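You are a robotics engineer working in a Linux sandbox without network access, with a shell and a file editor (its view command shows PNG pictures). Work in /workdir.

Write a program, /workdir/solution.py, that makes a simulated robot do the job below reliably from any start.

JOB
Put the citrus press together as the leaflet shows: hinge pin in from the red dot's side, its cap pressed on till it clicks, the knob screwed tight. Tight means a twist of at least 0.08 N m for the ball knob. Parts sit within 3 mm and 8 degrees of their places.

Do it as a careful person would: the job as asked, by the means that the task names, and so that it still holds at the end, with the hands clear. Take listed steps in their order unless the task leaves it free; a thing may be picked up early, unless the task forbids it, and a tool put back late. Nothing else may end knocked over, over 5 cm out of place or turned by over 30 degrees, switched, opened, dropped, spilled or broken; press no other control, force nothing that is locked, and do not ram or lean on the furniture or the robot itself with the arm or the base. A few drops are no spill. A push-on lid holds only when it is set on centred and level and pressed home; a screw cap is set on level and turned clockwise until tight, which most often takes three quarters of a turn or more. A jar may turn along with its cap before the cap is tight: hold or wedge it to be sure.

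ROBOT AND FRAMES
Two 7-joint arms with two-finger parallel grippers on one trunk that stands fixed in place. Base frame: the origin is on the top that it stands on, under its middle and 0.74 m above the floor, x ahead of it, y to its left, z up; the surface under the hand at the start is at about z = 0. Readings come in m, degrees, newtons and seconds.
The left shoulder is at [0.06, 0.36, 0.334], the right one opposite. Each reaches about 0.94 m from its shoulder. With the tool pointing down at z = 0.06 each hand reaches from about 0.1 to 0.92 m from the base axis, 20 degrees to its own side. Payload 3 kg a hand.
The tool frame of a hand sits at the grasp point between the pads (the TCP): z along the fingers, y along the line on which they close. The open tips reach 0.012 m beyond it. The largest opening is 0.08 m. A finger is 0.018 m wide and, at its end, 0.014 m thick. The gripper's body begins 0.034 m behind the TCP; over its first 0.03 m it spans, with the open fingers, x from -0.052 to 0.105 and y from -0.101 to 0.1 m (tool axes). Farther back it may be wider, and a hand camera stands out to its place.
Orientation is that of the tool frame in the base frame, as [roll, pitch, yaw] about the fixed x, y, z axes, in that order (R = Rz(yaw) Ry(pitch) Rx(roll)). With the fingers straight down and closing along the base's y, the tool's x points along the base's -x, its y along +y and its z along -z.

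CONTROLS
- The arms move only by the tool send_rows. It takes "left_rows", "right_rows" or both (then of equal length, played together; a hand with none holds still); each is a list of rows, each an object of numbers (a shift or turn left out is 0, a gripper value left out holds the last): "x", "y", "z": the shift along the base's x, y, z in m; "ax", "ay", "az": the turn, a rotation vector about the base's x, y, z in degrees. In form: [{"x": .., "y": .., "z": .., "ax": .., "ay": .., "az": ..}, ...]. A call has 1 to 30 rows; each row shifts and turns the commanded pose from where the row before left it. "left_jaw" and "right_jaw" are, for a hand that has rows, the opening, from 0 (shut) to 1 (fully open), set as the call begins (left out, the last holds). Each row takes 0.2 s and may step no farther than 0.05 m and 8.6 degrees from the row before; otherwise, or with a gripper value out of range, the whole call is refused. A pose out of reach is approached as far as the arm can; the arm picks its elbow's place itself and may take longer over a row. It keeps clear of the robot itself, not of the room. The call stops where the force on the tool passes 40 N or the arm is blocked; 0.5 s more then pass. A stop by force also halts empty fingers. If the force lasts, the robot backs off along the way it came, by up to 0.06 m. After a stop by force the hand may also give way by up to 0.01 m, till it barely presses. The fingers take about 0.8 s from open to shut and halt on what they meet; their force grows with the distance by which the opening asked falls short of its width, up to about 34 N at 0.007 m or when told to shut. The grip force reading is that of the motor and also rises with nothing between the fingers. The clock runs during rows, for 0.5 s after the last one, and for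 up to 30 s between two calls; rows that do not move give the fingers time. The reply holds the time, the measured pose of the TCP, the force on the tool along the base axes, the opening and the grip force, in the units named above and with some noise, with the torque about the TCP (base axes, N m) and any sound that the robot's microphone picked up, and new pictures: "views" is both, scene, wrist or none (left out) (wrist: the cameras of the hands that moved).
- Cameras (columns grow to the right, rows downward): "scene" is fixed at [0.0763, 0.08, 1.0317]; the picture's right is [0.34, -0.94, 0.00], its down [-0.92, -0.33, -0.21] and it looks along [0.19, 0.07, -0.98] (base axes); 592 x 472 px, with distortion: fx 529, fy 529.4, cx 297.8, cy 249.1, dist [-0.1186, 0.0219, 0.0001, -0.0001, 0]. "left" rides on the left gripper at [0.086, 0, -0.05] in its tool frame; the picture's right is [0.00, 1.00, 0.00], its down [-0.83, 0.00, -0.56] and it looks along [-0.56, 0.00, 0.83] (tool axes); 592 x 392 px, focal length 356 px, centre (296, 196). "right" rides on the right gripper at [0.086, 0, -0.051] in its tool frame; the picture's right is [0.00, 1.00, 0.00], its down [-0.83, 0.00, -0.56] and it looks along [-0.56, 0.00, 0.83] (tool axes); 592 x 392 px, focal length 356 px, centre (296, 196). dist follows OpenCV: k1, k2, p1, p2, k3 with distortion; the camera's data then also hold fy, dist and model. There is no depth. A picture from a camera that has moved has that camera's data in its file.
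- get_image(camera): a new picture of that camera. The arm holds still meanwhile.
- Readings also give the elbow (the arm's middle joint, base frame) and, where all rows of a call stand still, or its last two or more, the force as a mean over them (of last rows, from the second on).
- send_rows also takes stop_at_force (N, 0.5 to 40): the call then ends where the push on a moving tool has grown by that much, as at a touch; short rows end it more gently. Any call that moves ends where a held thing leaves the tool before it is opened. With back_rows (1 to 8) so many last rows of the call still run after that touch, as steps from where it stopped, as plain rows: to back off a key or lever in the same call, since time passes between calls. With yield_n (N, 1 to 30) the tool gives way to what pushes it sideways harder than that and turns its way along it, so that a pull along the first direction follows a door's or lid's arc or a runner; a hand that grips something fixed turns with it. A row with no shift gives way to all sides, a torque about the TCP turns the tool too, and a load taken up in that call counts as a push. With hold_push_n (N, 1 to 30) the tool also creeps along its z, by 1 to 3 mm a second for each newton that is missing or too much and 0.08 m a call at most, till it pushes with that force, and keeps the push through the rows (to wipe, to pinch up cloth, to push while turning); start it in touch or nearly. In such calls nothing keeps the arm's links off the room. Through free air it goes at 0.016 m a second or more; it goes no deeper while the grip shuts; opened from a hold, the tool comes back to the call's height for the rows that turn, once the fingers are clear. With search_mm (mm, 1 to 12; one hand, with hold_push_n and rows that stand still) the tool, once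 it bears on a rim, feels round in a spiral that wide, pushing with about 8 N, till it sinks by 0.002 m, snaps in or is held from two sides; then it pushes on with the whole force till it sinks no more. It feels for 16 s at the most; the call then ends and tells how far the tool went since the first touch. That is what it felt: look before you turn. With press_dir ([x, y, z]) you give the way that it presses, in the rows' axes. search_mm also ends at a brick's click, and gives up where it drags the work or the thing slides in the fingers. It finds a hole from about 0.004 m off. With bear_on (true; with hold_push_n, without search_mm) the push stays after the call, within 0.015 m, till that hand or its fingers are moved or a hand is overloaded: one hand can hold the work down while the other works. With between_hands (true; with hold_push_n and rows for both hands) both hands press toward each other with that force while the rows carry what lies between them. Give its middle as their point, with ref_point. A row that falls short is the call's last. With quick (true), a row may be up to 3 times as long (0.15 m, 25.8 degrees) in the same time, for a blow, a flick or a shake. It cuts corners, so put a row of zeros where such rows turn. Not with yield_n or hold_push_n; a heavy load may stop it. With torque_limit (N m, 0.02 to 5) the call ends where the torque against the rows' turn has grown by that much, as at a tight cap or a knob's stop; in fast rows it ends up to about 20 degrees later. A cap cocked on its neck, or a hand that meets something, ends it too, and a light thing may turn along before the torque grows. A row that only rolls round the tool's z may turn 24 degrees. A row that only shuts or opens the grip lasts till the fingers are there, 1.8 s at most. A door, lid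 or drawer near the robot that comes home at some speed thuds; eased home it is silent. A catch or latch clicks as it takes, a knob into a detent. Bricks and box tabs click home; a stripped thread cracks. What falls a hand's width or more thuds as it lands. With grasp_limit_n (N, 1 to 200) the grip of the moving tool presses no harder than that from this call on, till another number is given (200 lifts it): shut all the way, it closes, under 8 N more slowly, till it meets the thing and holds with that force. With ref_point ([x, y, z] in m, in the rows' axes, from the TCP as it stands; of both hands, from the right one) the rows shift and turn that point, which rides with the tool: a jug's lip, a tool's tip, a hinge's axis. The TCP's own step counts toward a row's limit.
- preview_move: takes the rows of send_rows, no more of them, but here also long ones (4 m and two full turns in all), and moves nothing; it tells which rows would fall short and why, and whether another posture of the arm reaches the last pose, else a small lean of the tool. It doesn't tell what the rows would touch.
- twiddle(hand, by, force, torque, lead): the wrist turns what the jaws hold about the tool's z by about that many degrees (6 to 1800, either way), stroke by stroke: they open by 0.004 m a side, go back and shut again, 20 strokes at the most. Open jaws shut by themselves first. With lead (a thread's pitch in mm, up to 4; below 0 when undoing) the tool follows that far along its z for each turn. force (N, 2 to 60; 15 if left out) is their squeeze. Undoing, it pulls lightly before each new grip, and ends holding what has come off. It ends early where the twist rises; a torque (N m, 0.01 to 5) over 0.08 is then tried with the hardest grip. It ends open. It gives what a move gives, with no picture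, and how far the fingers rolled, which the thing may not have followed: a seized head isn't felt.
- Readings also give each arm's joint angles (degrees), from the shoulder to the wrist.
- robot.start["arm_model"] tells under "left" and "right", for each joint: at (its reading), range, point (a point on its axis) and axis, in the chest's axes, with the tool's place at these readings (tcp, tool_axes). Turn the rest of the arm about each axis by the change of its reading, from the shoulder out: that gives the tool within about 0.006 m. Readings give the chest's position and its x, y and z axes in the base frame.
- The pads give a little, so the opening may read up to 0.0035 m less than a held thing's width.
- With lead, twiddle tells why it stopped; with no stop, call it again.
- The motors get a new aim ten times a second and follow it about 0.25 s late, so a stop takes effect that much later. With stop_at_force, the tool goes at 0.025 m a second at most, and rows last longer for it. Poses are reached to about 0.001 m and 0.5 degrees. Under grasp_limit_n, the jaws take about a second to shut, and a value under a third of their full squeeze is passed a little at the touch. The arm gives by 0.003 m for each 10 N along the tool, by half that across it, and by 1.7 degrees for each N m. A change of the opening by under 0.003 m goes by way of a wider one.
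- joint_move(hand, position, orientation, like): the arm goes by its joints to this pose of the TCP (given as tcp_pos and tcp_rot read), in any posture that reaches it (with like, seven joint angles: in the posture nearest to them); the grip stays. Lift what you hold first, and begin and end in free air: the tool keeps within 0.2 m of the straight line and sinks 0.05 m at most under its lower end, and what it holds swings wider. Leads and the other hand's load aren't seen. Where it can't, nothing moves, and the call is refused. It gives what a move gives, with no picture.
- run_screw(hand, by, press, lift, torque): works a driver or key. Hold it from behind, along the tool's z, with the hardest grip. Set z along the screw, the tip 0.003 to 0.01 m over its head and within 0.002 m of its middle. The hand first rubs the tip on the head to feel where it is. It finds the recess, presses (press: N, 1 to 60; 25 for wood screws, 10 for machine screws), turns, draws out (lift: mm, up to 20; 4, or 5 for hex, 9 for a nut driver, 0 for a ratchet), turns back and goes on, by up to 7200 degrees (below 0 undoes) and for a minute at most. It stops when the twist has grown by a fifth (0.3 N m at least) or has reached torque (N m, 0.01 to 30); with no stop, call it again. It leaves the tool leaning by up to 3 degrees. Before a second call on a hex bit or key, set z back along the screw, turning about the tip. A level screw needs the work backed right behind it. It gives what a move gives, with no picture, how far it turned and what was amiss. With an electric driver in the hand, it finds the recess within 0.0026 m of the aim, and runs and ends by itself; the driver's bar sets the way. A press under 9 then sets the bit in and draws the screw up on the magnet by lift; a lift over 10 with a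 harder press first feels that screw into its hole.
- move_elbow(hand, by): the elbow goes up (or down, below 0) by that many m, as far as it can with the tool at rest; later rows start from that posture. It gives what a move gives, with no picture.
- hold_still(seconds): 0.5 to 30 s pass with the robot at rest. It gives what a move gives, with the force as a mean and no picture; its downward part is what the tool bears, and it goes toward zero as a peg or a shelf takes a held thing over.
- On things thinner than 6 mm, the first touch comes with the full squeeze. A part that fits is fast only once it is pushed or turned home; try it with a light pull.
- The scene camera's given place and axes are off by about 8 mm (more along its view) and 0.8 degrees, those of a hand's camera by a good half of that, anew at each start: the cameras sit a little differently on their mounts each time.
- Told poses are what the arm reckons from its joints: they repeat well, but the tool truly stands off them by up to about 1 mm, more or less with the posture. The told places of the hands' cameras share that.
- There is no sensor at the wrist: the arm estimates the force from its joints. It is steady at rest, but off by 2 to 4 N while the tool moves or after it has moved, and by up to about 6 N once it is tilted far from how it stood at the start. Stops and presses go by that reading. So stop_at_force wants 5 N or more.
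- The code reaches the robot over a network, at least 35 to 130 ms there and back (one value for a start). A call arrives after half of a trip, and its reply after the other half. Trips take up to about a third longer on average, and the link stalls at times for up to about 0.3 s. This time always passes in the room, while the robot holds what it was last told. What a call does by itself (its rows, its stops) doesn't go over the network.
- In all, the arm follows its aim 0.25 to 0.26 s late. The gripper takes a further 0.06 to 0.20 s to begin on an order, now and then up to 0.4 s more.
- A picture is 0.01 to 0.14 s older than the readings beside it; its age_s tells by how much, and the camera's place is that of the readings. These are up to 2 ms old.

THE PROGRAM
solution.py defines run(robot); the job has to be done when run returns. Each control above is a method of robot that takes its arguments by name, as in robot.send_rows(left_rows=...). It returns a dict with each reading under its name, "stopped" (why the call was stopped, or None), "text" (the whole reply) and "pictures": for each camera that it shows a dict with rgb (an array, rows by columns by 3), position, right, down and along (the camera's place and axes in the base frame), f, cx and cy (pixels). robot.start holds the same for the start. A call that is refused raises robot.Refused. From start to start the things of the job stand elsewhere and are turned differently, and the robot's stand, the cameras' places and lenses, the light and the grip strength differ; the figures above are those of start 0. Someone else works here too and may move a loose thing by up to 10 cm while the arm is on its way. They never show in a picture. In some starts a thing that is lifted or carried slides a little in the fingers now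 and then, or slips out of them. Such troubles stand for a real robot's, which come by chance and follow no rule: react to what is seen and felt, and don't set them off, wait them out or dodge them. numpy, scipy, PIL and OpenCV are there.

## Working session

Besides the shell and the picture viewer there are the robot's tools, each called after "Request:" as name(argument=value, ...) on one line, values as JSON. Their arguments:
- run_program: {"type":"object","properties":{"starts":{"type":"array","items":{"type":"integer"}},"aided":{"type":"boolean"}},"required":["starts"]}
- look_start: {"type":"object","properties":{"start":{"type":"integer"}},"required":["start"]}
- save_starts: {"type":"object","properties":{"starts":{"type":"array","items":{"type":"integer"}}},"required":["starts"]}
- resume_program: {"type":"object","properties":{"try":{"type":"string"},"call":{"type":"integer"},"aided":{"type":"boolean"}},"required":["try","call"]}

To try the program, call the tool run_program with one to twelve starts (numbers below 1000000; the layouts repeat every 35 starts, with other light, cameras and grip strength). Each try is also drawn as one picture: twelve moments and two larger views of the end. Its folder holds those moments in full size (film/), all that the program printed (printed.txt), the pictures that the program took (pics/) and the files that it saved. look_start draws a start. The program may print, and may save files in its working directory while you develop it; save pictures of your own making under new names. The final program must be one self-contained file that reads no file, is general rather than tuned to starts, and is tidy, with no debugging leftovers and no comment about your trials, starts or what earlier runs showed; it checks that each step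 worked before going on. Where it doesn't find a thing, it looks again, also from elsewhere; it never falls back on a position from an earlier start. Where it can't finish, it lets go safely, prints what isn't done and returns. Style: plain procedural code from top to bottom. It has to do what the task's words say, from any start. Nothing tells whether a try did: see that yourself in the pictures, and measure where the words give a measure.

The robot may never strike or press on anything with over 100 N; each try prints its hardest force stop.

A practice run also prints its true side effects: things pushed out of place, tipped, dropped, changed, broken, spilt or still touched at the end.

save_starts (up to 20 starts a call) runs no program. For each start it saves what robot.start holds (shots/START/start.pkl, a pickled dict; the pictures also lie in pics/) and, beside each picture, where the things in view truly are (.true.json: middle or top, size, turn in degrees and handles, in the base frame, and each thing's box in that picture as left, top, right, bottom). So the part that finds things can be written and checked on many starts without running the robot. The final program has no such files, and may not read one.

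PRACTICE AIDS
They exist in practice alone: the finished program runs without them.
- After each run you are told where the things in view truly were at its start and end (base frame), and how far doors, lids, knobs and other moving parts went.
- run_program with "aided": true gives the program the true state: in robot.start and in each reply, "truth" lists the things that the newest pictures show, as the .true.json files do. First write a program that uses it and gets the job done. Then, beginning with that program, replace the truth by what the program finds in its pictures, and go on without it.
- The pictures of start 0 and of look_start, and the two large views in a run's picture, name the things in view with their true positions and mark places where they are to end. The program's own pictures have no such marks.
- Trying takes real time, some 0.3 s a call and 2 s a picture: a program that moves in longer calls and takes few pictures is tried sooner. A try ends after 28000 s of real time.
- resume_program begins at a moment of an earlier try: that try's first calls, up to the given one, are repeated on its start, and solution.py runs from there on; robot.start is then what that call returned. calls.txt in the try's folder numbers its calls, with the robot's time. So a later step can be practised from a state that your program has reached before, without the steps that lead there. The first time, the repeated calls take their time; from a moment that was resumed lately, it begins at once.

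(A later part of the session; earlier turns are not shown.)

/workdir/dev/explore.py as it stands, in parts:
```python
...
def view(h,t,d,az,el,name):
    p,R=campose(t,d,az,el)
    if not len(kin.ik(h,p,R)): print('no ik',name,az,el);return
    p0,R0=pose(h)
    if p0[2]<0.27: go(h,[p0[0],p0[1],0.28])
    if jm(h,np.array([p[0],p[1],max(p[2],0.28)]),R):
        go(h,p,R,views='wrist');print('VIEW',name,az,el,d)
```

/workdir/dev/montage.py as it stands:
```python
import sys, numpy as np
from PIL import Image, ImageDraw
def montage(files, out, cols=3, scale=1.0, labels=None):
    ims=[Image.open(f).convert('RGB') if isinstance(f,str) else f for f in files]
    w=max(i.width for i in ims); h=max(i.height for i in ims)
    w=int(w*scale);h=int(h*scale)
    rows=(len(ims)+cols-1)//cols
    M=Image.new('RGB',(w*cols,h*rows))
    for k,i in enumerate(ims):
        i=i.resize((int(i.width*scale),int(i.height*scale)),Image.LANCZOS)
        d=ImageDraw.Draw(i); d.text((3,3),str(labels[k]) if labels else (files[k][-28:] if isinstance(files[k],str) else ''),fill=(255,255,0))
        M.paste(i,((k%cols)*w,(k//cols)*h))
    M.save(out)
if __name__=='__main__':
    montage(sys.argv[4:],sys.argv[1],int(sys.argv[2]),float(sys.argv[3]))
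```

Request:
run_program(starts=[28])

```text
start 28: the program ran to its end; ended at 79 s after 37 calls; force stops 0; side effects: none; picture: runs/005_start28/film.png
truly, at the start (base frame, m): green press stand middle [0.398, 0.178, 0.08], turned -2.0 degrees; juice cup middle [0.336, 0.344, 0.031], turned -144.0 degrees; juice funnel middle [0.523, 0.443, 0.016], turned -54.0 degrees; reamer cone middle [0.236, -0.085, 0.018], turned 9.0 degrees; press lever middle [0.19, 0.118, 0.031], turned -40.0 degrees; hinge pin middle [0.372, -0.006, 0.02], turned -90.0 degrees; pin cap middle [0.382, 0.045, 0.02], turned 56.0 degrees; ball knob middle [0.364, -0.082, 0.015], turned -71.0 degrees; citrus press leaflet middle [0.605, 0.112, 0.133], turned -97.0 degrees; pin rest middle [0.376, 0.011, 0.01], turned -101.0 degrees; hexagon drive nut middle [0.41, -0.2, 0.007], turned -80.0 degrees; guide bush middle [0.32, -0.2, 0.009], turned -90.0 degrees; brass band middle [0.43, -0.285, 0.004], turned -90.0 degrees; burr ring middle [0.335, -0.28, 0.014], turned -55.0 degrees
truly, at the end (base frame, m): green press stand middle [0.398, 0.178, 0.08], turned -2.0 degrees; juice cup middle [0.336, 0.344, 0.031], turned -144.0 degrees; juice funnel middle [0.523, 0.443, 0.016], turned -54.0 degrees; reamer cone middle [0.236, -0.085, 0.018], turned 9.0 degrees; press lever middle [0.19, 0.118, 0.031], turned -40.0 degrees; hinge pin middle [0.372, -0.006, 0.02], turned -90.0 degrees; pin cap middle [0.382, 0.045, 0.02], turned 56.0 degrees; ball knob middle [0.364, -0.082, 0.015], turned -71.0 degrees; citrus press leaflet middle [0.605, 0.112, 0.133], turned -97.0 degrees; pin rest middle [0.376, 0.011, 0.01], turned -101.0 degrees
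 at [0.2536 0.0658 0.1297] err [ 0.9  0.4 -0.9] 0.3 [43.8, 9.4, 16.0, 142.5, 53.6, 35.6, -127.1] [-1.9, -2.0, 1.2]
VIEW lever 140 25 0.2
right at [0.2528 0.0654 0.2809] err [-0.8 -0.4  0.9] 0.2 [46.3, -10.5, 10.2, 140.7, 41.5, 54.2, -110.0] [-0.7, -0.4, -0.2]
jm [  41.   -7.    7.  140.   56.   65. -126.] [44.2, -7.4, 3.4, 140.3, 56.0, 64.6, -126.0] None 41.1
right at [0.2689 0.0518 0.1034] err [-0.2  0.2  0.4] 0.3 [41.0, 16.7, 9.5, 139.1, 67.5, 49.8, -147.3] [-0.3, -1.2, 0.2]
VIEW lever 140 8 0.2
right at [0.2692 0.0516 0.2799] err [ 0.3 -0.2 -0.1] 0.2 [38.8, -7.6, 8.9, 140.2, 55.8, 64.7, -125.6] [-1.2, -3.2, -1.5]
jm [  67.  -21.   -5.  155.   58.   53. -118.] [65.5, -21.5, -4.2, 154.8, 58.2, 53.3, -117.8] None 46.2
right at [0.1639 0.0361 0.0941] err [ 0.6  0.1 -0.3] 0.5 [66.8, 10.2, -3.1, 150.8, 85.0, 45.2, -153.6] [0.6, -0.2, 0.5]
VIEW lever 140 10 0.13
right at [0.1641 0.0355 0.2809] err [ 0.2 -0.6  0.9] 0.3 [65.8, -21.5, -4.8, 154.8, 58.3, 53.4, -118.3] [-1.5, 0.4, -0.2]
jm [  44.    4.   14.  128.   56.   58. -118.] [49.8, 3.7, 7.6, 127.4, 56.2, 58.0, -118.0] None 51.8
right at [0.2599 0.1501 0.0939] err [ 0.2 -0.8 -0.5] 0.1 [48.5, 26.0, 11.0, 125.9, 67.7, 44.5, -139.0] [-0.5, -1.0, 0.0]
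VIEW lever 140 10 0.13
right at [0.2598 0.1497 0.2813] err [-0.1 -0.4  1.3] 0.1 [46.4, 3.3, 11.0, 127.7, 56.0, 57.7, -117.9] [-1.7, -1.1, -0.9]
jm [ 56.  -6.  25. 130.  -0.  69. -10.] [55.4, -6.0, 25.0, 130.7, -0.1, 68.4, -9.9] None 59.2
right at [0.1388 0.0833 0.0978] err [ 0.2 -0.1  0.2] 0.5 [55.8, 16.3, 23.9, 136.4, -12.7, 43.8, 0.0] [0.4, 0.4, 1.0]
VIEW lever 90 70 0.13
right at [0.1383 0.0831 0.2801] err [-0.5 -0.2  0.1] 0.1 [53.0, -5.7, 27.1, 130.2, 0.5, 69.2, -10.4] [-0.7, 0.6, 1.8]
jm [  22.  -30.    7.  162.   67.   45. -110.] [22.8, -29.7, 6.1, 162.2, 66.2, 45.3, -110.1] None 66.4
right at [ 0.3645 -0.1123  0.0705] err [0.5 0.2 0. ] 0.2 [25.9, 11.3, 4.9, 154.1, 105.4, 37.2, -159.9] [-1.0, -0.8, 0.8]
VIEW knob 90 12 0.13
right at [ 0.349  -0.1999  0.3002] err [-1.   0.1  0.2] 0.2 [12.1, -42.6, -1.4, 167.6, 51.9, 57.8, -108.9] [-1.0, 0.4, 0.8]
jm [ 18. -32.  -0. 155.  -0.  57.  18.] [16.6, -31.9, 1.3, 154.7, 0.9, 57.4, 17.3] None 73.3
jm [ 37. -27.   4. 141.  60.  45. -86.] [36.6, -27.1, 4.5, 141.4, 59.8, 44.7, -85.5] None 74.9
right at [0.38   0.0133 0.4444] err [ 0.  -1.1  0.6] 0.4 [36.8, -27.4, 4.1, 141.6, 60.6, 44.7, -86.3] [0.8, -1.3, 0.3]
VIEW hand 90 5 0.33
jm [ 14. -32.   4. 155.   2.  57. -74.] [14.9, -32.1, 3.1, 154.9, 1.8, 57.4, -73.5] None 78.6
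```

```bash
cd /workdir && F=($(ls runs/005_start28/pics/*.png | grep -v 000_)); python3 dev/montage.py dev/m1.png 3 1 ${F[@]}
```

```text
(no output)
```

View /workdir/dev/m1.png

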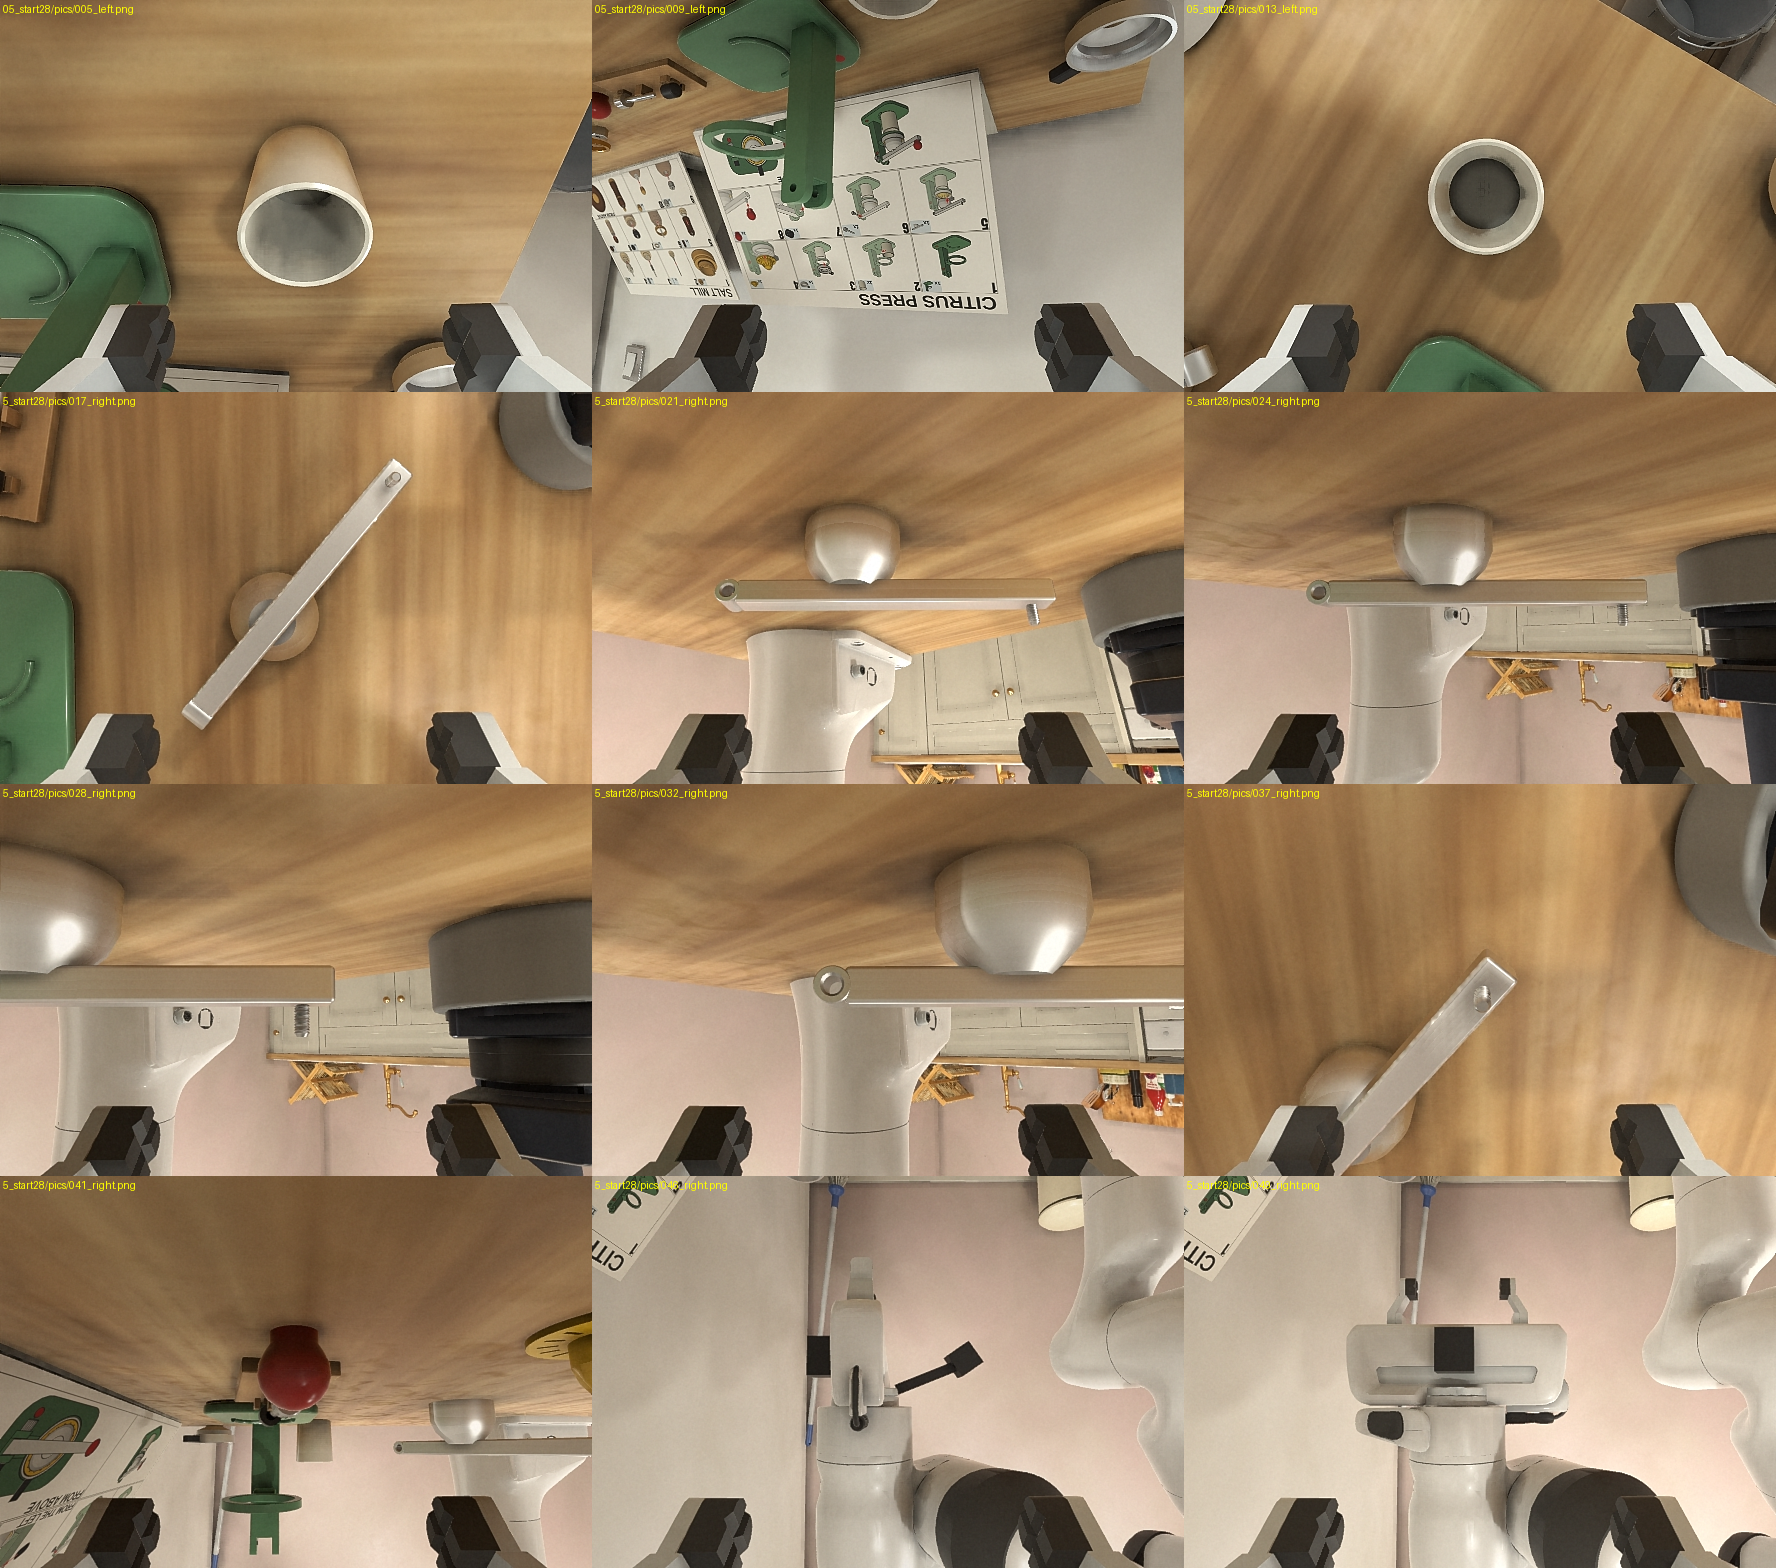

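```bash
cd /workdir && cat > dev/vis.py <<'E'
import numpy as np, cv2, json
from scipy.spatial.transform import Rotation as Rot
def T_of(p=(0,0,0),R=np.eye(3)):
    T=np.eye(4);T[:3,:3]=R;T[:3,3]=p;return T
def rv(v): return Rot.from_rotvec(np.array(v,float),degrees=True).as_matrix()
def ap(T,P): return np.asarray(P)@T[:3,:3].T+T[:3,3]
def nudge(x): return T_of(np.array(x[:3])*1e-3,rv(x[3:6]))
def skin(rings):
    rings=np.array(rings,float);m,n=rings.shape[:2]
    a,b=np.meshgrid(np.arange(m-1),np.arange(n),indexing='ij');a=a.ravel();b=b.ravel();c=(b+1)%n
    F=np.vstack([np.column_stack([a*n+b,a*n+c,(a+1)*n+c]),np.column_stack([a*n+b,(a+1)*n+c,(a+1)*n+b])])
    return rings.reshape(-1,3),F
def lathe(profile,n=48,at=(0,0,0),axes=(0,1,2)):
    t=np.arange(n)*2*np.pi/n
    V,F=skin([np.column_stack([max(r,.01)*np.cos(t),max(r,.01)*np.sin(t),np.full(n,z)]) for r,z in profile])
    return V[:,axes]+at,F
def prism(poly,lo,hi,axes=(0,1,2),at=(0,0,0)):
    poly=np.array(poly,float);c=poly.mean(0);core=c+(poly-c)*1e-3
    V,F=skin([np.column_stack([q,np.full(len(q),z)]) for q,z in((core,lo),(poly,lo),(poly,hi),(core,hi))])
    return V[:,axes]+at,F
def block(x0,x1,y0,y1,z0,z1): return prism([(x0,y0),(x1,y0),(x1,y1),(x0,y1)],z0,z1)
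def rounded(x0,x1,y0,y1,radii,k=6):
    out=[]
    for i,((x,y,sx,sy),r) in enumerate(zip(((x1,y1,1,1),(x0,y1,-1,1),(x0,y0,-1,-1),(x1,y0,1,-1)),radii)):
        t=(i+np.linspace(0,1,k))*np.pi/2 if r else np.zeros(1)
        out.append(np.column_stack([x-sx*r+r*np.cos(t),y-sy*r+r*np.sin(t)]))
    return np.vstack(out)
def verts(pieces): return np.vstack([v for v,f in pieces])*1e-3
def solid(pieces):
    V=verts(pieces);off=np.cumsum([0]+[len(v) for v,f in pieces]);F=np.vstack([f+o for (v,f),o in zip(pieces,off)])
    N=np.cross(V[F[:,1]]-V[F[:,0]],V[F[:,2]]-V[F[:,0]]);N/=np.linalg.norm(N,axis=1,keepdims=True)+1e-30
    E=np.sort(np.vstack([F[:,[0,1]],F[:,[1,2]],F[:,[2,0]]]),1);own=np.tile(np.arange(len(F)),3)
    o=np.lexsort((E[:,1],E[:,0]));E=E[o];own=own[o];k=np.flatnonzero((E[1:]==E[:-1]).all(1))
    E,A,B=E[k],own[k],own[k+1];c=(N[A]*N[B]).sum(1);keep=(c<0.9999)&(np.linalg.norm(V[E[:,0]]-V[E[:,1]],axis=1)>2e-4)
    return dict(V=V,F=F,N=N,E=E[keep],A=A[keep],B=B[keep],crease=c[keep]<0.8)
def project(view,C,P):
    Q=(P-C[:3,3])@C[:3,:3];return Q[:,:2]/np.maximum(Q[:,2:],1e-3)*view['f']+view['c'],Q[:,2]
def facing(m,T,C):
    eye=(C[:3,3]-T[:3,3])@T[:3,:3];return ((eye-m['V'][m['F'][:,0]])*m['N']).sum(1)>0
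def hidden(view,C,P,scene,slack=0.0008):
    uv,z=project(view,C,P);out=np.zeros(len(P),bool)
    for m,T in scene:
        p,d=project(view,C,ap(T,m['V']));F=m['F'][facing(m,T,C)];F=F[(d[F]>0.01).all(1)]
        k=np.flatnonzero((uv>p.min(0)).all(1)&(uv<p.max(0)).all(1)&~out)
        if not len(k) or not len(F): continue
        M=np.concatenate([p[F],np.ones((len(F),3,1))],2);ok=abs(np.linalg.det(M))>0.05;F=F[ok]
        W=np.linalg.inv(M[ok]);q=np.column_stack([uv[k],np.ones(len(k))])
        b=[q@W[:,:,i].T for i in range(3)];i,j=np.nonzero((b[0]>0)&(b[1]>0)&(b[2]>0))
        depth=1/sum(b[n][i,j]/d[F[j,n]] for n in range(3));out[k[i[depth<z[k[i]]-slack]]]=True
    return out
def outline(view,C,m,T,others=(),step=4.):
    f=facing(m,T,C);a,b=f[m['A']],f[m['B']];k=(a!=b)|(a&m['crease']);E=m['E'][k];sil=(a!=b)[k]
    W=ap(T,m['V']);p,z=project(view,C,W);ok=(z[E]>0.02).all(1);E=E[ok];sil=sil[ok]
    d=p[E[:,1]]-p[E[:,0]];L=np.linalg.norm(d,axis=1)+1e-9;cum=np.cumsum(L)
    s=np.arange(step/2,cum[-1] if len(cum) else 0,step);e=np.searchsorted(cum,s);t=(1-(cum[e]-s)/L[e])[:,None]
    E=E[e];P=W[E[:,0]]*(1-t)+W[E[:,1]]*t;uv,_=project(view,C,P);n=d[e][:,::-1]*[1,-1]/L[e,None]
    k=np.flatnonzero((uv>3).all(1)&(uv<view['size']-4).all(1));k=k[~hidden(view,C,P[k],[(m,T)]+list(others))]
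    return dict(E=E[k],t=t[k],uv=uv[k],n=n[k],sil=sil[e][k])
def features(rgb):
    x=np.log(cv2.GaussianBlur(rgb.astype(np.float32),(0,0),0.7)+20)
    return np.dstack([x.mean(2),2*(x[...,0]-x[...,1]),1.5*(x[...,1]-x[...,2])])
def make_view(p):
    C=T_of(p['position'],Rot.from_matrix(np.column_stack([p['right'],p['down'],p['along']])).as_matrix())
    return dict(C=C,f=p['f'],c=np.array([p['cx'],p['cy']])-0.5,size=np.array(p['rgb'].shape[1::-1]),rgb=p['rgb'],feat=features(p['rgb']))
def load(fn):
    p=json.load(open(fn[:-4]+'.json'));p['rgb']=cv2.imread(fn)[:,:,::-1].copy();v=make_view(p);v['fn']=fn;v['hand']='left' if 'left' in fn[-10:] else 'right';return v
def sample(img,xy):
    return cv2.remap(img,xy[...,0].astype(np.float32),xy[...,1].astype(np.float32),cv2.INTER_LINEAR,borderMode=cv2.BORDER_REPLICATE)
def find_edges(view,uv,n,sigma):
    s=np.arange(-np.ceil(2.5*sigma)-1.5,np.ceil(2.5*sigma)+1.6,0.5);tan=n[:,::-1]*[1,-1]
    prof=sum(sample(view['feat'],(uv+k*tan)[:,None]+s[None,:,None]*n[:,None]) for k in(-2,-1,0,1,2))/5
    g=np.linalg.norm(prof[:,3:]-prof[:,:-3],axis=2)/1.5;s=s[:-3]+0.75
    peak=(g[:,1:-1]>=g[:,:-2])&(g[:,1:-1]>g[:,2:])
    score=peak*g[:,1:-1]/(g[:,1:-1]+0.08)*np.exp(-0.5*(s[1:-1]/sigma)**2);j=score.argmax(1)+1;i=np.arange(len(uv))
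    a,b,c=g[i,j-1],g[i,j],g[i,j+1];d=s[j]+0.25*np.clip((a-c)/np.minimum(a-2*b+c,-1e-9),-1,1)
    return d,(score.max(1)>0)*b*b/(b*b+0.05**2)
def draw(view,C,scene,k=1,crop=None,step=3):
    im=cv2.resize(view['rgb'],None,fx=k,fy=k,interpolation=cv2.INTER_CUBIC)
    for i,(m,T) in enumerate(scene):
        o=outline(view,C,m,T,scene[:i]+scene[i+1:],step)
        for u in o['uv']: cv2.circle(im,tuple(np.round(((u+0.5)*k-0.5)*16).astype(int)),14,(255,0,255),-1,cv2.LINE_AA,4)
    if crop is not None: im=im[crop[1]*k:crop[3]*k,crop[0]*k:crop[2]*k]
    return im
E
cat > dev/shapes.py <<'E'
from vis import *
YZX=(2,0,1)   # profile plane is (y,z), axis x
ZXY=(1,2,0)
def stand(p):
    g=type('g',(),p)
    base=rounded(-g.bw,g.bw,-g.bl,g.bl,[g.br]*4);top=rounded(-g.bw+g.bc,g.bw-g.bc,-g.bl+g.bc,g.bl-g.bc,[g.br-g.bc]*4)
    z=lambda q,h:np.column_stack([q,np.full(len(q),h)])
    cheek=rounded(g.cy0,g.cy1,g.ff,g.top,[g.tr,g.tr,0,0])
    P=[skin([z(base*1e-3,0),z(base,0),z(base,g.bh-g.bc),z(top,g.bh),z(top*1e-3,g.bh)]),
       block(-g.cw,g.cw,g.cy0,g.cy1,g.bh,g.ff),prism(cheek,g.sw,g.cw2,YZX),prism(cheek,-g.cw2,-g.sw,YZX),
       lathe([(g.ri,g.r0),(g.ro,g.r0),(g.ro,g.r1),(g.ri,g.r1),(g.ri,g.r0+.01)],at=(0,g.ry,0)),
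       block(-g.aw,g.aw,g.ry+g.ro-1,g.cy0,g.a0,g.a1),
       lathe([(g.hr,-g.cw2-.1),(g.hr,-g.cw2),(g.hr,-g.cw2-.05)][:0]+[(0,-g.cw2-.1),(g.hr,-g.cw2-.1),(g.hr,-g.cw2+.2)],24,(0,g.hy,g.hz),YZX),
       lathe([(g.hr,g.cw2-.2),(g.hr,g.cw2+.1),(0,g.cw2+.1)],24,(0,g.hy,g.hz),YZX),
       lathe([(g.dr,g.bh-.2),(g.dr,g.bh+.2),(0,g.bh+.2)],24,(g.dx,g.dy,0))]
    t=np.radians(90+np.linspace(-g.ga,g.ga,17))
    P.append(skin([[(r*np.cos(a),g.gy+r*np.sin(a),h) for r,h in((g.gi,g.bh),(g.gi,g.gh),(g.go,g.gh),(g.go,g.bh))] for a in t]))
    return P
STAND=dict(bw=55,bl=76,br=20,bc=1.5,bh=11,cy0=38,cy1=62,ff=140,top=159,tr=8,cw=17,cw2=17.2,sw=9,ri=29.5,ro=35.5,r0=82,r1=90,ry=-12,aw=9,a0=80,a1=90,hr=3.3,hy=50,hz=147,dr=5,dx=38,dy=52,gi=29,go=32,gh=15,gy=-12,ga=80)
def funnel(p):
    g=type('g',(),p)
    return [lathe([(g.h,0),(g.so,0),(g.r2,g.z1),(g.r2,g.z2),(g.ro,g.z2),(g.ro,g.top),(g.ri,g.top),(g.ri,g.zl),(g.r3,g.zl),(g.r3,g.z3),(g.h+.01,.5),(g.h,.01)]),block(g.ro-.5,g.tx,-g.tw,g.tw,g.t0,g.t1)]
FUNNEL=dict(h=11,so=13,r2=29,z1=10,z2=18,ro=38,top=32,ri=35.2,zl=21,r3=26.5,z3=11,tx=64,tw=7,t0=22,t1=31)
def reamer(p):
    g=type('g',(),p)
    return [lathe([(0,0),(g.ro,0),(g.ro,g.zf),(g.r0,g.zf),(g.r1,10),(g.r2,17),(g.r3,24),(g.r4,30),(g.r5,34),(0,g.top)])]
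REAMER=dict(ro=34.5,zf=3,r0=19,r1=19,r2=17.5,r3=14,r4=8.5,r5=3.5,top=36)
def cup(p):
    g=type('g',(),p)
    return [lathe([(0,0),(g.rb,0),(g.ro,g.top),(g.ri,g.top),(g.ri2,g.zb),(0,g.zb)])]
CUP=dict(rb=28,ro=28,top=62,ri=25,ri2=25,zb=3)
def lever(p):
    g=type('g',(),p)
    return [block(-g.w,g.w,g.y0,g.ey-5,g.z0,g.z1),lathe([(g.ei,-g.ew),(g.eo,-g.ew),(g.eo,g.ew),(g.ei,g.ew),(g.ei,-g.ew+.01)],24,(0,g.ey,g.ez),YZX),
      lathe([(0,0),(g.d0,0),(g.d1,8),(g.d2,16),(g.d3,24),(g.d4,31),(g.d5,g.z0)],at=(0,g.dy,0)),lathe([(g.sr,g.z1),(g.sr,g.st),(0,g.st)],16,(0,g.sy,0))]
LEVER=dict(w=7,y0=-94.5,ey=88,z0=38,z1=50,ei=3.3,eo=6.5,ew=8,ez=44,d0=28,d1=28,d2=27,d3=24,d4=19,d5=12,dy=24,sr=3,st=62,sy=-83)
def knob(p):
    g=type('g',(),p);a=np.radians(np.linspace(-50,89,11))
    return [lathe([(0,0),(g.rn,0),(g.rn,g.zc-g.r*.77)]+[(g.r*np.cos(t),g.zc+g.r*np.sin(t)) for t in a[1:]]+[(0,g.zc+g.r)],32)]
KNOB=dict(rn=9,zc=16,r=14)
def pin(p):  # axis x, head at +x, origin in the middle
    g=type('g',(),p)
    return [lathe([(0,g.tip),(g.rt,g.tip),(g.rs,g.tip+2),(g.rs,g.h0),(g.rh,g.h0),(g.rh,g.h1),(0,g.h1)],32,axes=YZX)]
PIN=dict(tip=-27,rt=2,rs=2.9,h0=14,rh=8,h1=27)
def cap(p):  # hole at +x
    g=type('g',(),p)
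    return [lathe([(0,-g.l),(g.r,-g.l),(g.r,g.l),(g.ri,g.l),(g.ri,-2),(0,-2)],32,axes=YZX)]
CAP=dict(l=7,r=8,ri=3.2)
def rest(p):
    g=type('g',(),p)
    return [block(-g.l,g.l,-g.w,g.w,0,g.h)]
REST=dict(l=55,w=25,h=6)
SH=dict(stand=(stand,STAND),funnel=(funnel,FUNNEL),reamer=(reamer,REAMER),cup=(cup,CUP),lever=(lever,LEVER),knob=(knob,KNOB),pin=(pin,PIN),cap=(cap,CAP),rest=(rest,REST))
E
cat > dev/bundle.py <<'E'
from shapes import *
import pickle
from PIL import Image
from montage import montage
def bundle(views,objs,shape_free,sigmas,X=None,verbose=True):
    # objs: name -> (kind, T, free dofs sigma6); views have 'grp' and 'see'
    P={k:dict(v[1]) for k,v in SH.items()}
    prior={}
    for i,v in enumerate(views):
        for j in range(6): prior[('cam',v['grp'],j)]=4 if j<3 else .5; prior[('view',i,j)]=0.25 if j<3 else .04
        prior[('f',v['grp'])]=0.01
    for n,(k,T,sg) in objs.items():
        for j in range(6):
            if sg[j]: prior[('obj',n,j)]=sg[j]
    for k in shape_free:
        for q in P[k]: prior[('shape',k,q)]=2. if q!='ga' else 10
    keys=list(prior);X=dict(X or {});
    for k in keys: X.setdefault(k,0.)
    def cam(X,i): v=views[i];return v['C']@nudge([X[('cam',v['grp'],j)]+X[('view',i,j)] for j in range(6)])
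    def pose(X,n): return objs[n][1]@nudge([X.get(('obj',n,j),0) for j in range(6)])
    def pieces(X,k): return SH[k][0]({q:P[k][q]+X.get(('shape',k,q),0) for q in P[k]})
    for v in views: v.setdefault('f0',v['f'])
    for sg in sigmas:
        M={k:solid(pieces(X,k)) for k in {o[0] for o in objs.values()}}
        dV={(k,q):verts(pieces({**X,('shape',k,q):X[('shape',k,q)]+.01},k)) for k in shape_free for q in P[k]}
        Js=[];rs=[];ws=[]
        for i,v in enumerate(views):
            v['f']=v['f0']*(1+X[('f',v['grp'])]);C=cam(X,i)
            for n in v['see']:
                k=objs[n][0];T=pose(X,n);o=outline(v,C,M[k],T,[(M[objs[m][0]],pose(X,m)) for m in v['see'] if m!=n],3)
                ok=~((o['uv'][:,1]>298)&(abs(o['uv'][:,0]-296)>120));o={a:b[ok] for a,b in o.items()}
                if len(o['uv'])<5: continue
                d,w=find_edges(v,o['uv'],o['n'],sg)
                def pr(V,T,C,vv=v): return ((project(vv,C,ap(T,V[o['E'][:,0]]*(1-o['t'])+V[o['E'][:,1]]*o['t']))[0]-o['uv'])*o['n']).sum(1)/.01
                J=np.zeros((len(d),len(keys)),np.float32)
                for c,key in enumerate(keys):
                    if key[:2] in(('cam',v['grp']),('view',i)): J[:,c]=pr(M[k]['V'],T,cam({**X,key:X[key]+.01},i))
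                    elif key[:2]==('obj',n): J[:,c]=pr(M[k]['V'],pose({**X,key:X[key]+.01},n),C)
                    elif key[:2]==('shape',k): J[:,c]=pr(dV[key[1:]],T,C)
                    elif key==('f',v['grp']): J[:,c]=pr(M[k]['V'],T,C,{**v,'f':v['f']+.01*v['f0']})
                Js.append(J);rs.append(d);ws.append(w)
        J=np.vstack(Js).astype(float);r=np.concatenate(rs);w=np.concatenate(ws);x=np.array([X[k] for k in keys]);pw=1/np.array([prior[k] for k in keys])**2;dx=np.zeros(len(keys))
        for it in range(4):
            e=r-J@dx;W=w/(1+(e/(0.6*sg))**2)**2/(4*max(sg,1)**2)
            H=(J*W[:,None]).T@J+np.diag(pw);dx=np.linalg.solve(H,J.T@(W*r)-pw*x)
        for k,d in zip(keys,dx): X[k]+=d
        if verbose: print(sg,len(r),'inl %.2f'%((w*(abs(e)<0.7)).sum()/w.sum()),end='; ')
    sd=dict(zip(keys,np.sqrt(np.diag(np.linalg.inv(H)))))
    M={k:solid(pieces(X,k)) for k in {o[0] for o in objs.values()}}
    print()
    for g in {v['grp'] for v in views}: print('cam',g,np.round([X[('cam',g,j)] for j in range(6)],2),np.round([sd[('cam',g,j)] for j in range(6)],2),'f',round(X[('f',g)],4))
    for n in objs: print(n,np.round([X.get(('obj',n,j),0) for j in range(6)],2))
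    for k in shape_free: print(k,' '.join('%s=%.1f%s'%(q,P[k][q]+X[('shape',k,q)],'?' if sd[('shape',k,q)]>.6 else '') for q in P[k]))
    return X,[(v,cam(X,i),[(M[objs[n][0]],pose(X,n)) for n in v['see']]) for i,v in enumerate(views)]
def show(res,out,cols=3,k=1):
    montage([Image.fromarray(draw(v,C,sc,k)) for v,C,sc in res],out,cols,1,[v['fn'][-24:] for v,_,_ in res])
def flat(x,y,yaw,z=0): return T_of([x,y,z],rv([0,0,yaw]))
E
cat > dev/fit0.py <<'E'
import sys; sys.path.insert(0,'/workdir/dev')
from bundle import *
d='/workdir/runs/004_start0/pics/%03d_right.png'
see={5:'stand',9:'stand',13:'stand funnel reamer',16:'stand',21:'stand',25:'stand',29:'stand funnel reamer',32:'funnel',36:'funnel',40:'funnel',44:'reamer stand',48:'reamer stand',52:'reamer stand',56:'rest pin cap',60:'rest pin cap knob',65:'rest pin cap reamer stand',69:'knob'}
views=[]
for k,s in see.items(): v=load(d%k);v['grp']='r0';v['see']=s.split();views.append(v)
F=[2,2,0,0,0,1];R=[2,2,0,0,0,0]
objs=dict(stand=('stand',flat(.421,.112,90),F),funnel=('funnel',flat(.22+.013*.174,.114-.013*.985,100),F),reamer=('reamer',flat(.428,-.009,0),R),rest=('rest',flat(.29,-.056,-75),F),pin=('pin',flat(.295,-.073,-75,.02),[2,2,.5,0,0,1]),cap=('cap',flat(.282,-.023,-75,.02),[2,2,.5,0,0,1]),knob=('knob',flat(.185,-.04,0),R))
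if __name__=='__main__':
  X,res=bundle(views,objs,[],[8,8,6,6,4,4])
  show(res[:9],'/workdir/dev/m1.png')
  X,res=bundle(views,objs,['stand','funnel','reamer','rest','pin','cap','knob'],[6,5,4,4,3,3,2,2,1.5,1.5,1,1],X)
  show(res[:9],'/workdir/dev/m1.png');show(res[9:],'/workdir/dev/m2.png')
E
cd dev && time python3 fit0.py
```

```text
8 14010 inl 0.24; 8 14024 inl 0.28; 6 14024 inl 0.33; 6 14014 inl 0.34; 4 14012 inl 0.41; 4 14000 inl 0.41; 
cam r0 [-0.01  0.44 -0.75 -0.09  0.25  0.02] [0.38 0.27 0.64 0.08 0.09 0.09] f 0.0042
stand [ 0.72  0.53  0.    0.    0.   -0.17]
funnel [-0.86 -0.77  0.    0.    0.    0.3 ]
reamer [ 0.28 -0.82  0.    0.    0.    0.  ]
rest [-0.15  1.3   0.    0.    0.   -0.11]
pin [ 1.27  0.7  -0.38  0.    0.   -0.03]
cap [ 0.54  0.3  -0.18  0.    0.    0.04]
knob [ 0.81 -0.96  0.    0.    0.    0.  ]
6 13995 inl 0.50; 5 14013 inl 0.57; 4 13980 inl 0.62; 4 13806 inl 0.64; 3 13996 inl 0.68; 3 13815 inl 0.69; 2 13990 inl 0.73; 2 13991 inl 0.74; 1.5 13824 inl 0.76; 1.5 14002 inl 0.76; 1 13994 inl 0.77; 1 13995 inl 0.78; 
cam r0 [ 0.39  0.5  -0.63 -0.19  0.16  0.03] [0.23 0.17 0.42 0.04 0.04 0.04] f 0.0016
stand [ 0.51 -0.65  0.    0.    0.   -0.07]
funnel [-0.42 -0.69  0.    0.    0.    0.38]
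reamer [ 0.34 -0.34  0.    0.    0.    0.  ]
rest [-0.2   1.11  0.    0.    0.   -0.17]
pin [ 0.32  0.65 -0.37  0.    0.   -0.08]
cap [ 0.09  0.43 -0.25  0.    0.   -0.2 ]
knob [ 0.48 -0.51  0.    0.    0.    0.  ]
stand bw=53.0 bl=74.1 br=24.6 bc=-1.5 bh=10.1 cy0=40.0 cy1=63.3 ff=141.9 top=160.0 tr=8.2 cw=16.0 cw2=16.5 sw=8.6 ri=32.4 ro=36.1 r0=83.1 r1=91.0 ry=-13.6 aw=11.1 a0=79.9? a1=88.0 hr=2.7 hy=51.0 hz=148.8 dr=4.5? dx=37.8? dy=51.8? gi=29.6 go=29.7 gh=15.1 gy=-13.5 ga=77.8?
funnel h=12.9 so=13.0 r2=31.5 z1=9.6 z2=18.0 ro=38.1 top=31.9 ri=35.2 zl=20.9 r3=29.0 z3=12.3 tx=63.7 tw=6.9 t0=21.8? t1=30.8
reamer ro=34.7 zf=2.7 r0=20.0 r1=19.5 r2=18.5 r3=15.0 r4=9.1 r5=3.6? top=35.9?
rest l=55.1 w=25.0 h=7.2
pin tip=-27.2? rt=2.0 rs=3.0 h0=14.9? rh=8.0 h1=26.6?
cap l=6.6 r=7.7 ri=3.7
knob rn=9.3 zc=15.7 r=13.5
real	0m16.800s
user	0m25.714s
sys	0m0.634s
```

View /workdir/dev/m1.png

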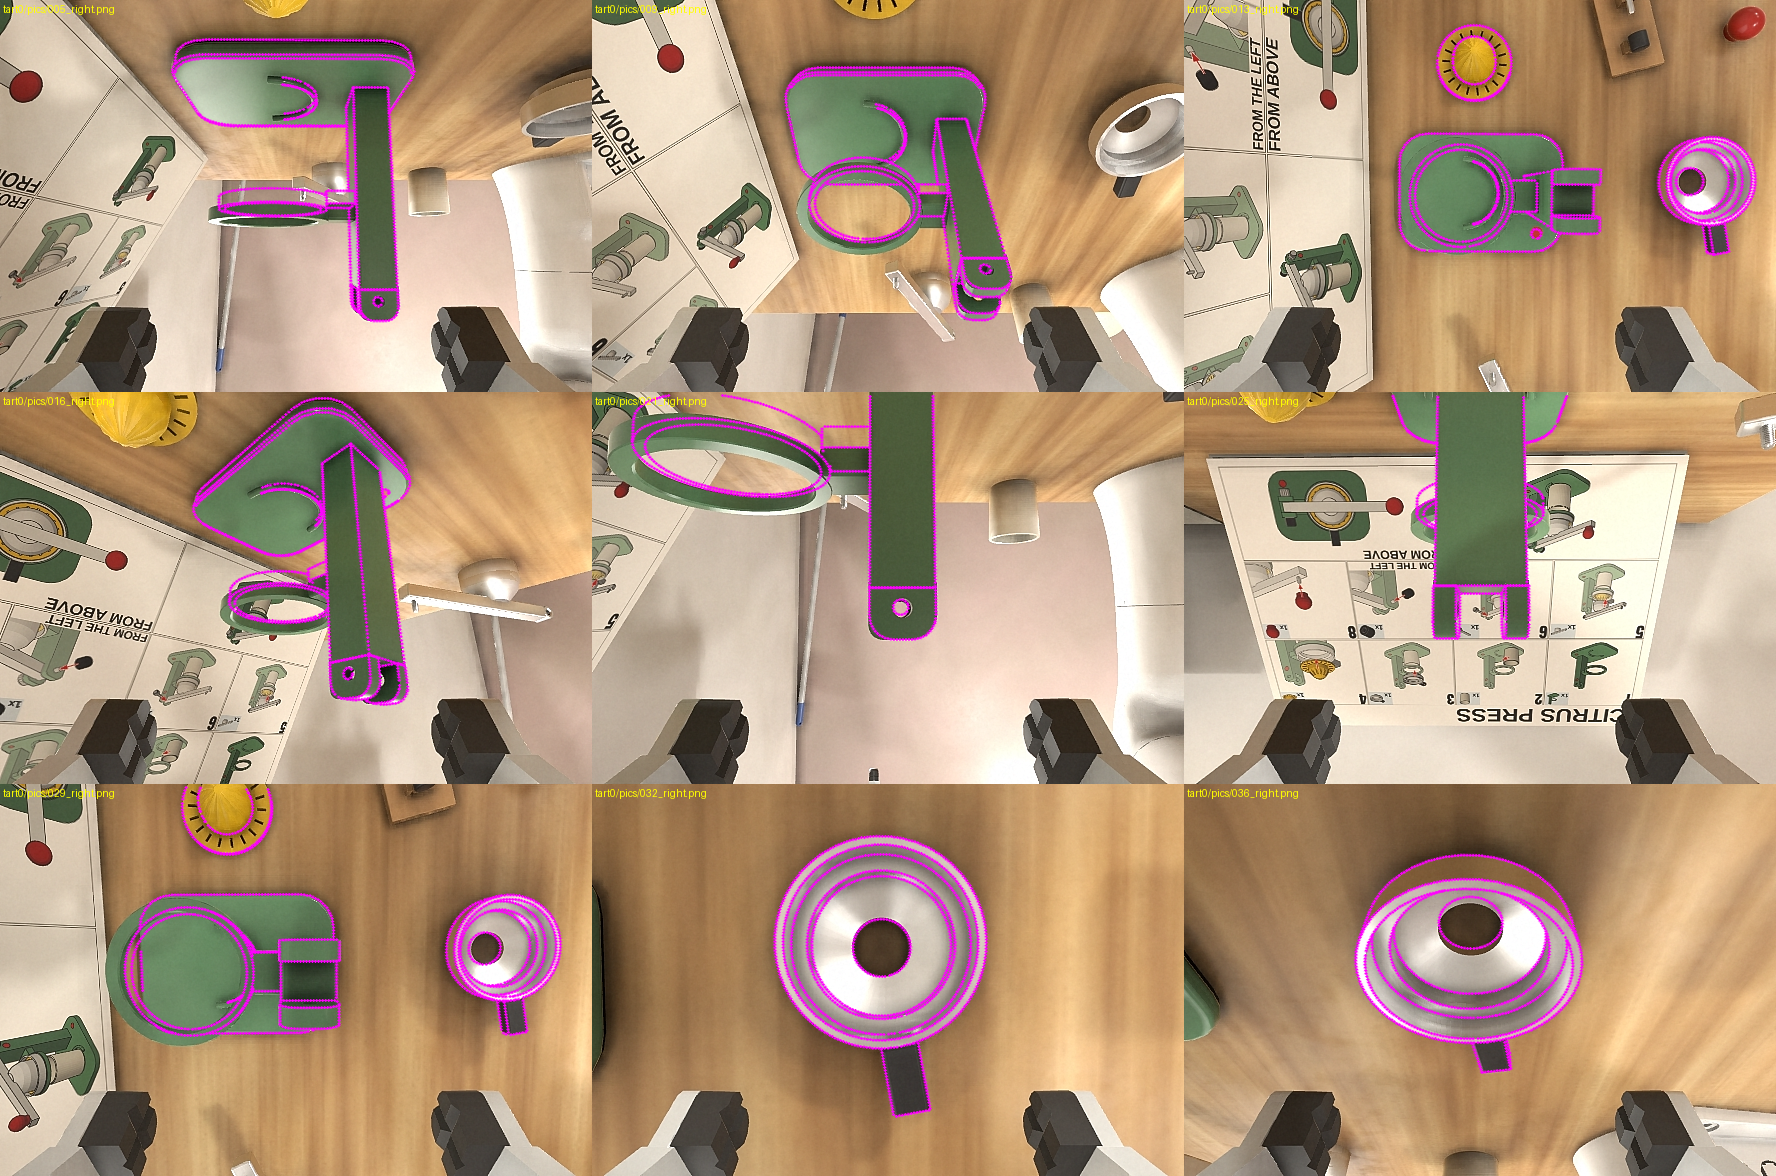

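```bash
cd /workdir/dev && python3 - <<'E'
import re
s=open('shapes.py').read()
s=re.sub(r"STAND=dict.*","STAND=dict(bw=55,bl=76,br=24,bc=2,bh=11,bf=2,cy0=39.6,cy1=63,ff=141.7,top=159.5,tr=8,cw=16,cw2=16.5,sw=8.6,ri=32.5,ro=39.5,r0=90,r1=98,ry=-14,aw=11,a0=87,a1=97,hr=3.3,hy=51,hz=148.8,dr=4.5,dx=37.8,dy=51.8,gi=29,go=32,gh=15,gy=-14,ga=78)",s)
s=s.replace("z(base*1e-3,0),z(base,0),","z(base*1e-3,g.bf),z(base,g.bf),")
s=re.sub(r"FUNNEL=dict.*","FUNNEL=dict(h=12.5,so=14,r2=31.5,z1=9.6,z2=18,ro=38,top=32,ri=35.2,zl=21,r3=29,z3=12.3,tx=64,tw=7,t0=22,t1=31)",s)
s=s.replace("r0=19,r1=19,r2=17.5,r3=14,r4=8.5","r0=20,r1=19.5,r2=18.5,r3=15,r4=9").replace("h=6)","h=7)").replace("rn=9,zc=16,r=14","rn=9.3,zc=15.8,r=13.8")
open('shapes.py','w').write(s)
E
cat > fit1.py <<'E'
from fit0 import *
import glob
fs=sorted(f for f in glob.glob('/workdir/runs/005_start28/pics/*.png') if '000_' not in f)
for f,s in zip(fs,['cup2 stand2','stand2','cup2 stand2','lever2 stand2','lever2','lever2','lever2','lever2','lever2','knob2 stand2 lever2']):
    v=load(f);v['grp']=v['hand'][0]+'28';v['see']=s.split();views.append(v)
objs.update(cup2=('cup',flat(.336,.344,0),R),stand2=('stand',flat(.398,.178,-2),F),lever2=('lever',flat(.19,.118,-40),F),knob2=('knob',flat(.364,-.082,0),R))
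if __name__=='__main__':
  X,res=bundle(views,objs,[],[12,12,8,8,6,6,4,4],verbose=False)
  X,res=bundle(views,objs,list(SH),[5,4,4,3,3,2,2,1.5,1.5,1,1],X,verbose=False)
  pickle.dump(X,open('X1.pkl','wb'))
  ims=[draw(*res[4],2,(0,0,400,270),5),draw(*res[0],3,(160,20,427,200),7),draw(*res[24],2,(190,40,590,310),6),draw(*res[23],2,(0,40,400,310),6),draw(*res[12],3,(170,80,437,260),7),draw(*res[9],3,(170,80,437,260),7)]
  montage([Image.fromarray(i) for i in ims],'m1.png',2,1,range(6))
E
time python3 fit1.py
```

```text
cam r0 [ 0.27  0.66 -1.24 -0.05  0.25  0.02] [0.36 0.25 0.59 0.07 0.08 0.08] f 0.0068
cam r28 [-0.54 -1.22 -1.67  0.53  0.28  0.39] [1.03 0.49 1.62 0.15 0.19 0.11] f -0.001
cam l28 [-2.5   0.49 -2.97  0.21 -0.17  0.37] [1.14 0.96 1.7  0.23 0.3  0.2 ] f -0.005
stand [ 0.67 -0.29  0.    0.    0.    0.03]
funnel [-0.73 -0.54  0.    0.    0.    0.29]
reamer [ 0.14 -0.58  0.    0.    0.    0.  ]
rest [-0.08  0.97  0.    0.    0.   -0.12]
pin [ 1.09  0.49 -0.29  0.    0.    0.01]
cap [ 0.34  0.14 -0.12  0.    0.    0.03]
knob [ 0.35 -0.67  0.    0.    0.    0.  ]
cup2 [ 0.21 -0.57  0.    0.    0.    0.  ]
stand2 [0.41 0.12 0.   0.   0.   0.08]
lever2 [-0.98  0.37  0.    0.    0.   -0.05]
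knob2 [0.6  0.63 0.   0.   0.   0.  ]

cam r0 [ 0.5   0.58 -0.46 -0.19  0.16  0.02] [0.22 0.16 0.37 0.03 0.04 0.04] f 0.0013
cam r28 [ 0.13 -3.15 -2.26  0.4   0.08  0.24] [0.6  0.35 1.11 0.09 0.11 0.05] f -0.0055
cam l28 [-2.15 -0.02 -3.4   0.12 -0.14  0.16] [0.62 0.55 1.68 0.12 0.14 0.11] f 0.0002
stand [ 0.47 -0.75  0.    0.    0.   -0.18]
funnel [-0.35 -0.64  0.    0.    0.    0.39]
reamer [ 0.27 -0.06  0.    0.    0.    0.  ]
rest [-0.29  1.02  0.    0.    0.   -0.16]
pin [ 0.22  0.56 -0.32  0.    0.   -0.07]
cap [ 0.05  0.35 -0.22  0.    0.   -0.17]
knob [ 0.4  -0.48  0.    0.    0.    0.  ]
cup2 [ 0.6  -0.16  0.    0.    0.    0.  ]
stand2 [ 1.19 -0.34  0.    0.    0.    0.2 ]
lever2 [-0.38  0.05  0.    0.    0.    0.05]
knob2 [0.38 1.08 0.   0.   0.   0.  ]
stand bw=54.6 bl=75.4 br=27.4 bc=-0.1 bh=10.7 bf=3.0 cy0=40.3 cy1=63.5 ff=142.0 top=160.1 tr=8.3 cw=15.8 cw2=16.5 sw=8.5 ri=33.2 ro=39.7 r0=91.9 r1=99.7 ry=-16.1 aw=11.0 a0=88.1 a1=98.9 hr=3.0 hy=51.6 hz=149.3 dr=4.6? dx=37.2? dy=51.8? gi=29.8 go=30.8 gh=15.0 gy=-14.6 ga=77.6?
funnel h=12.9 so=13.3? r2=31.8 z1=9.8 z2=17.9 ro=38.1 top=31.9 ri=35.1 zl=20.9 r3=29.0 z3=12.2 tx=63.7 tw=6.9 t0=21.7? t1=30.7
reamer ro=34.7 zf=2.7 r0=20.0 r1=20.0 r2=18.8 r3=15.1 r4=9.2 r5=3.7? top=36.1?
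cup rb=26.1 ro=28.3 top=60.8 ri=25.1 ri2=22.9 zb=3.0?
lever w=7.8 y0=-94.0? ey=88.5? z0=36.5 z1=48.5 ei=3.7 eo=6.5 ew=8.1 ez=43.1 d0=29.2 d1=27.5? d2=27.3 d3=24.1 d4=19.8 d5=12.1? dy=23.2? sr=2.6 st=61.7 sy=-83.1?
knob rn=9.3 zc=15.9 r=13.5
pin tip=-27.2? rt=2.0 rs=3.0 h0=14.8? rh=8.0 h1=26.5?
cap l=6.6 r=7.7 ri=3.7
rest l=55.0 w=25.0 h=7.3
real	0m20.768s
user	0m37.154s
sys	0m1.162s
```

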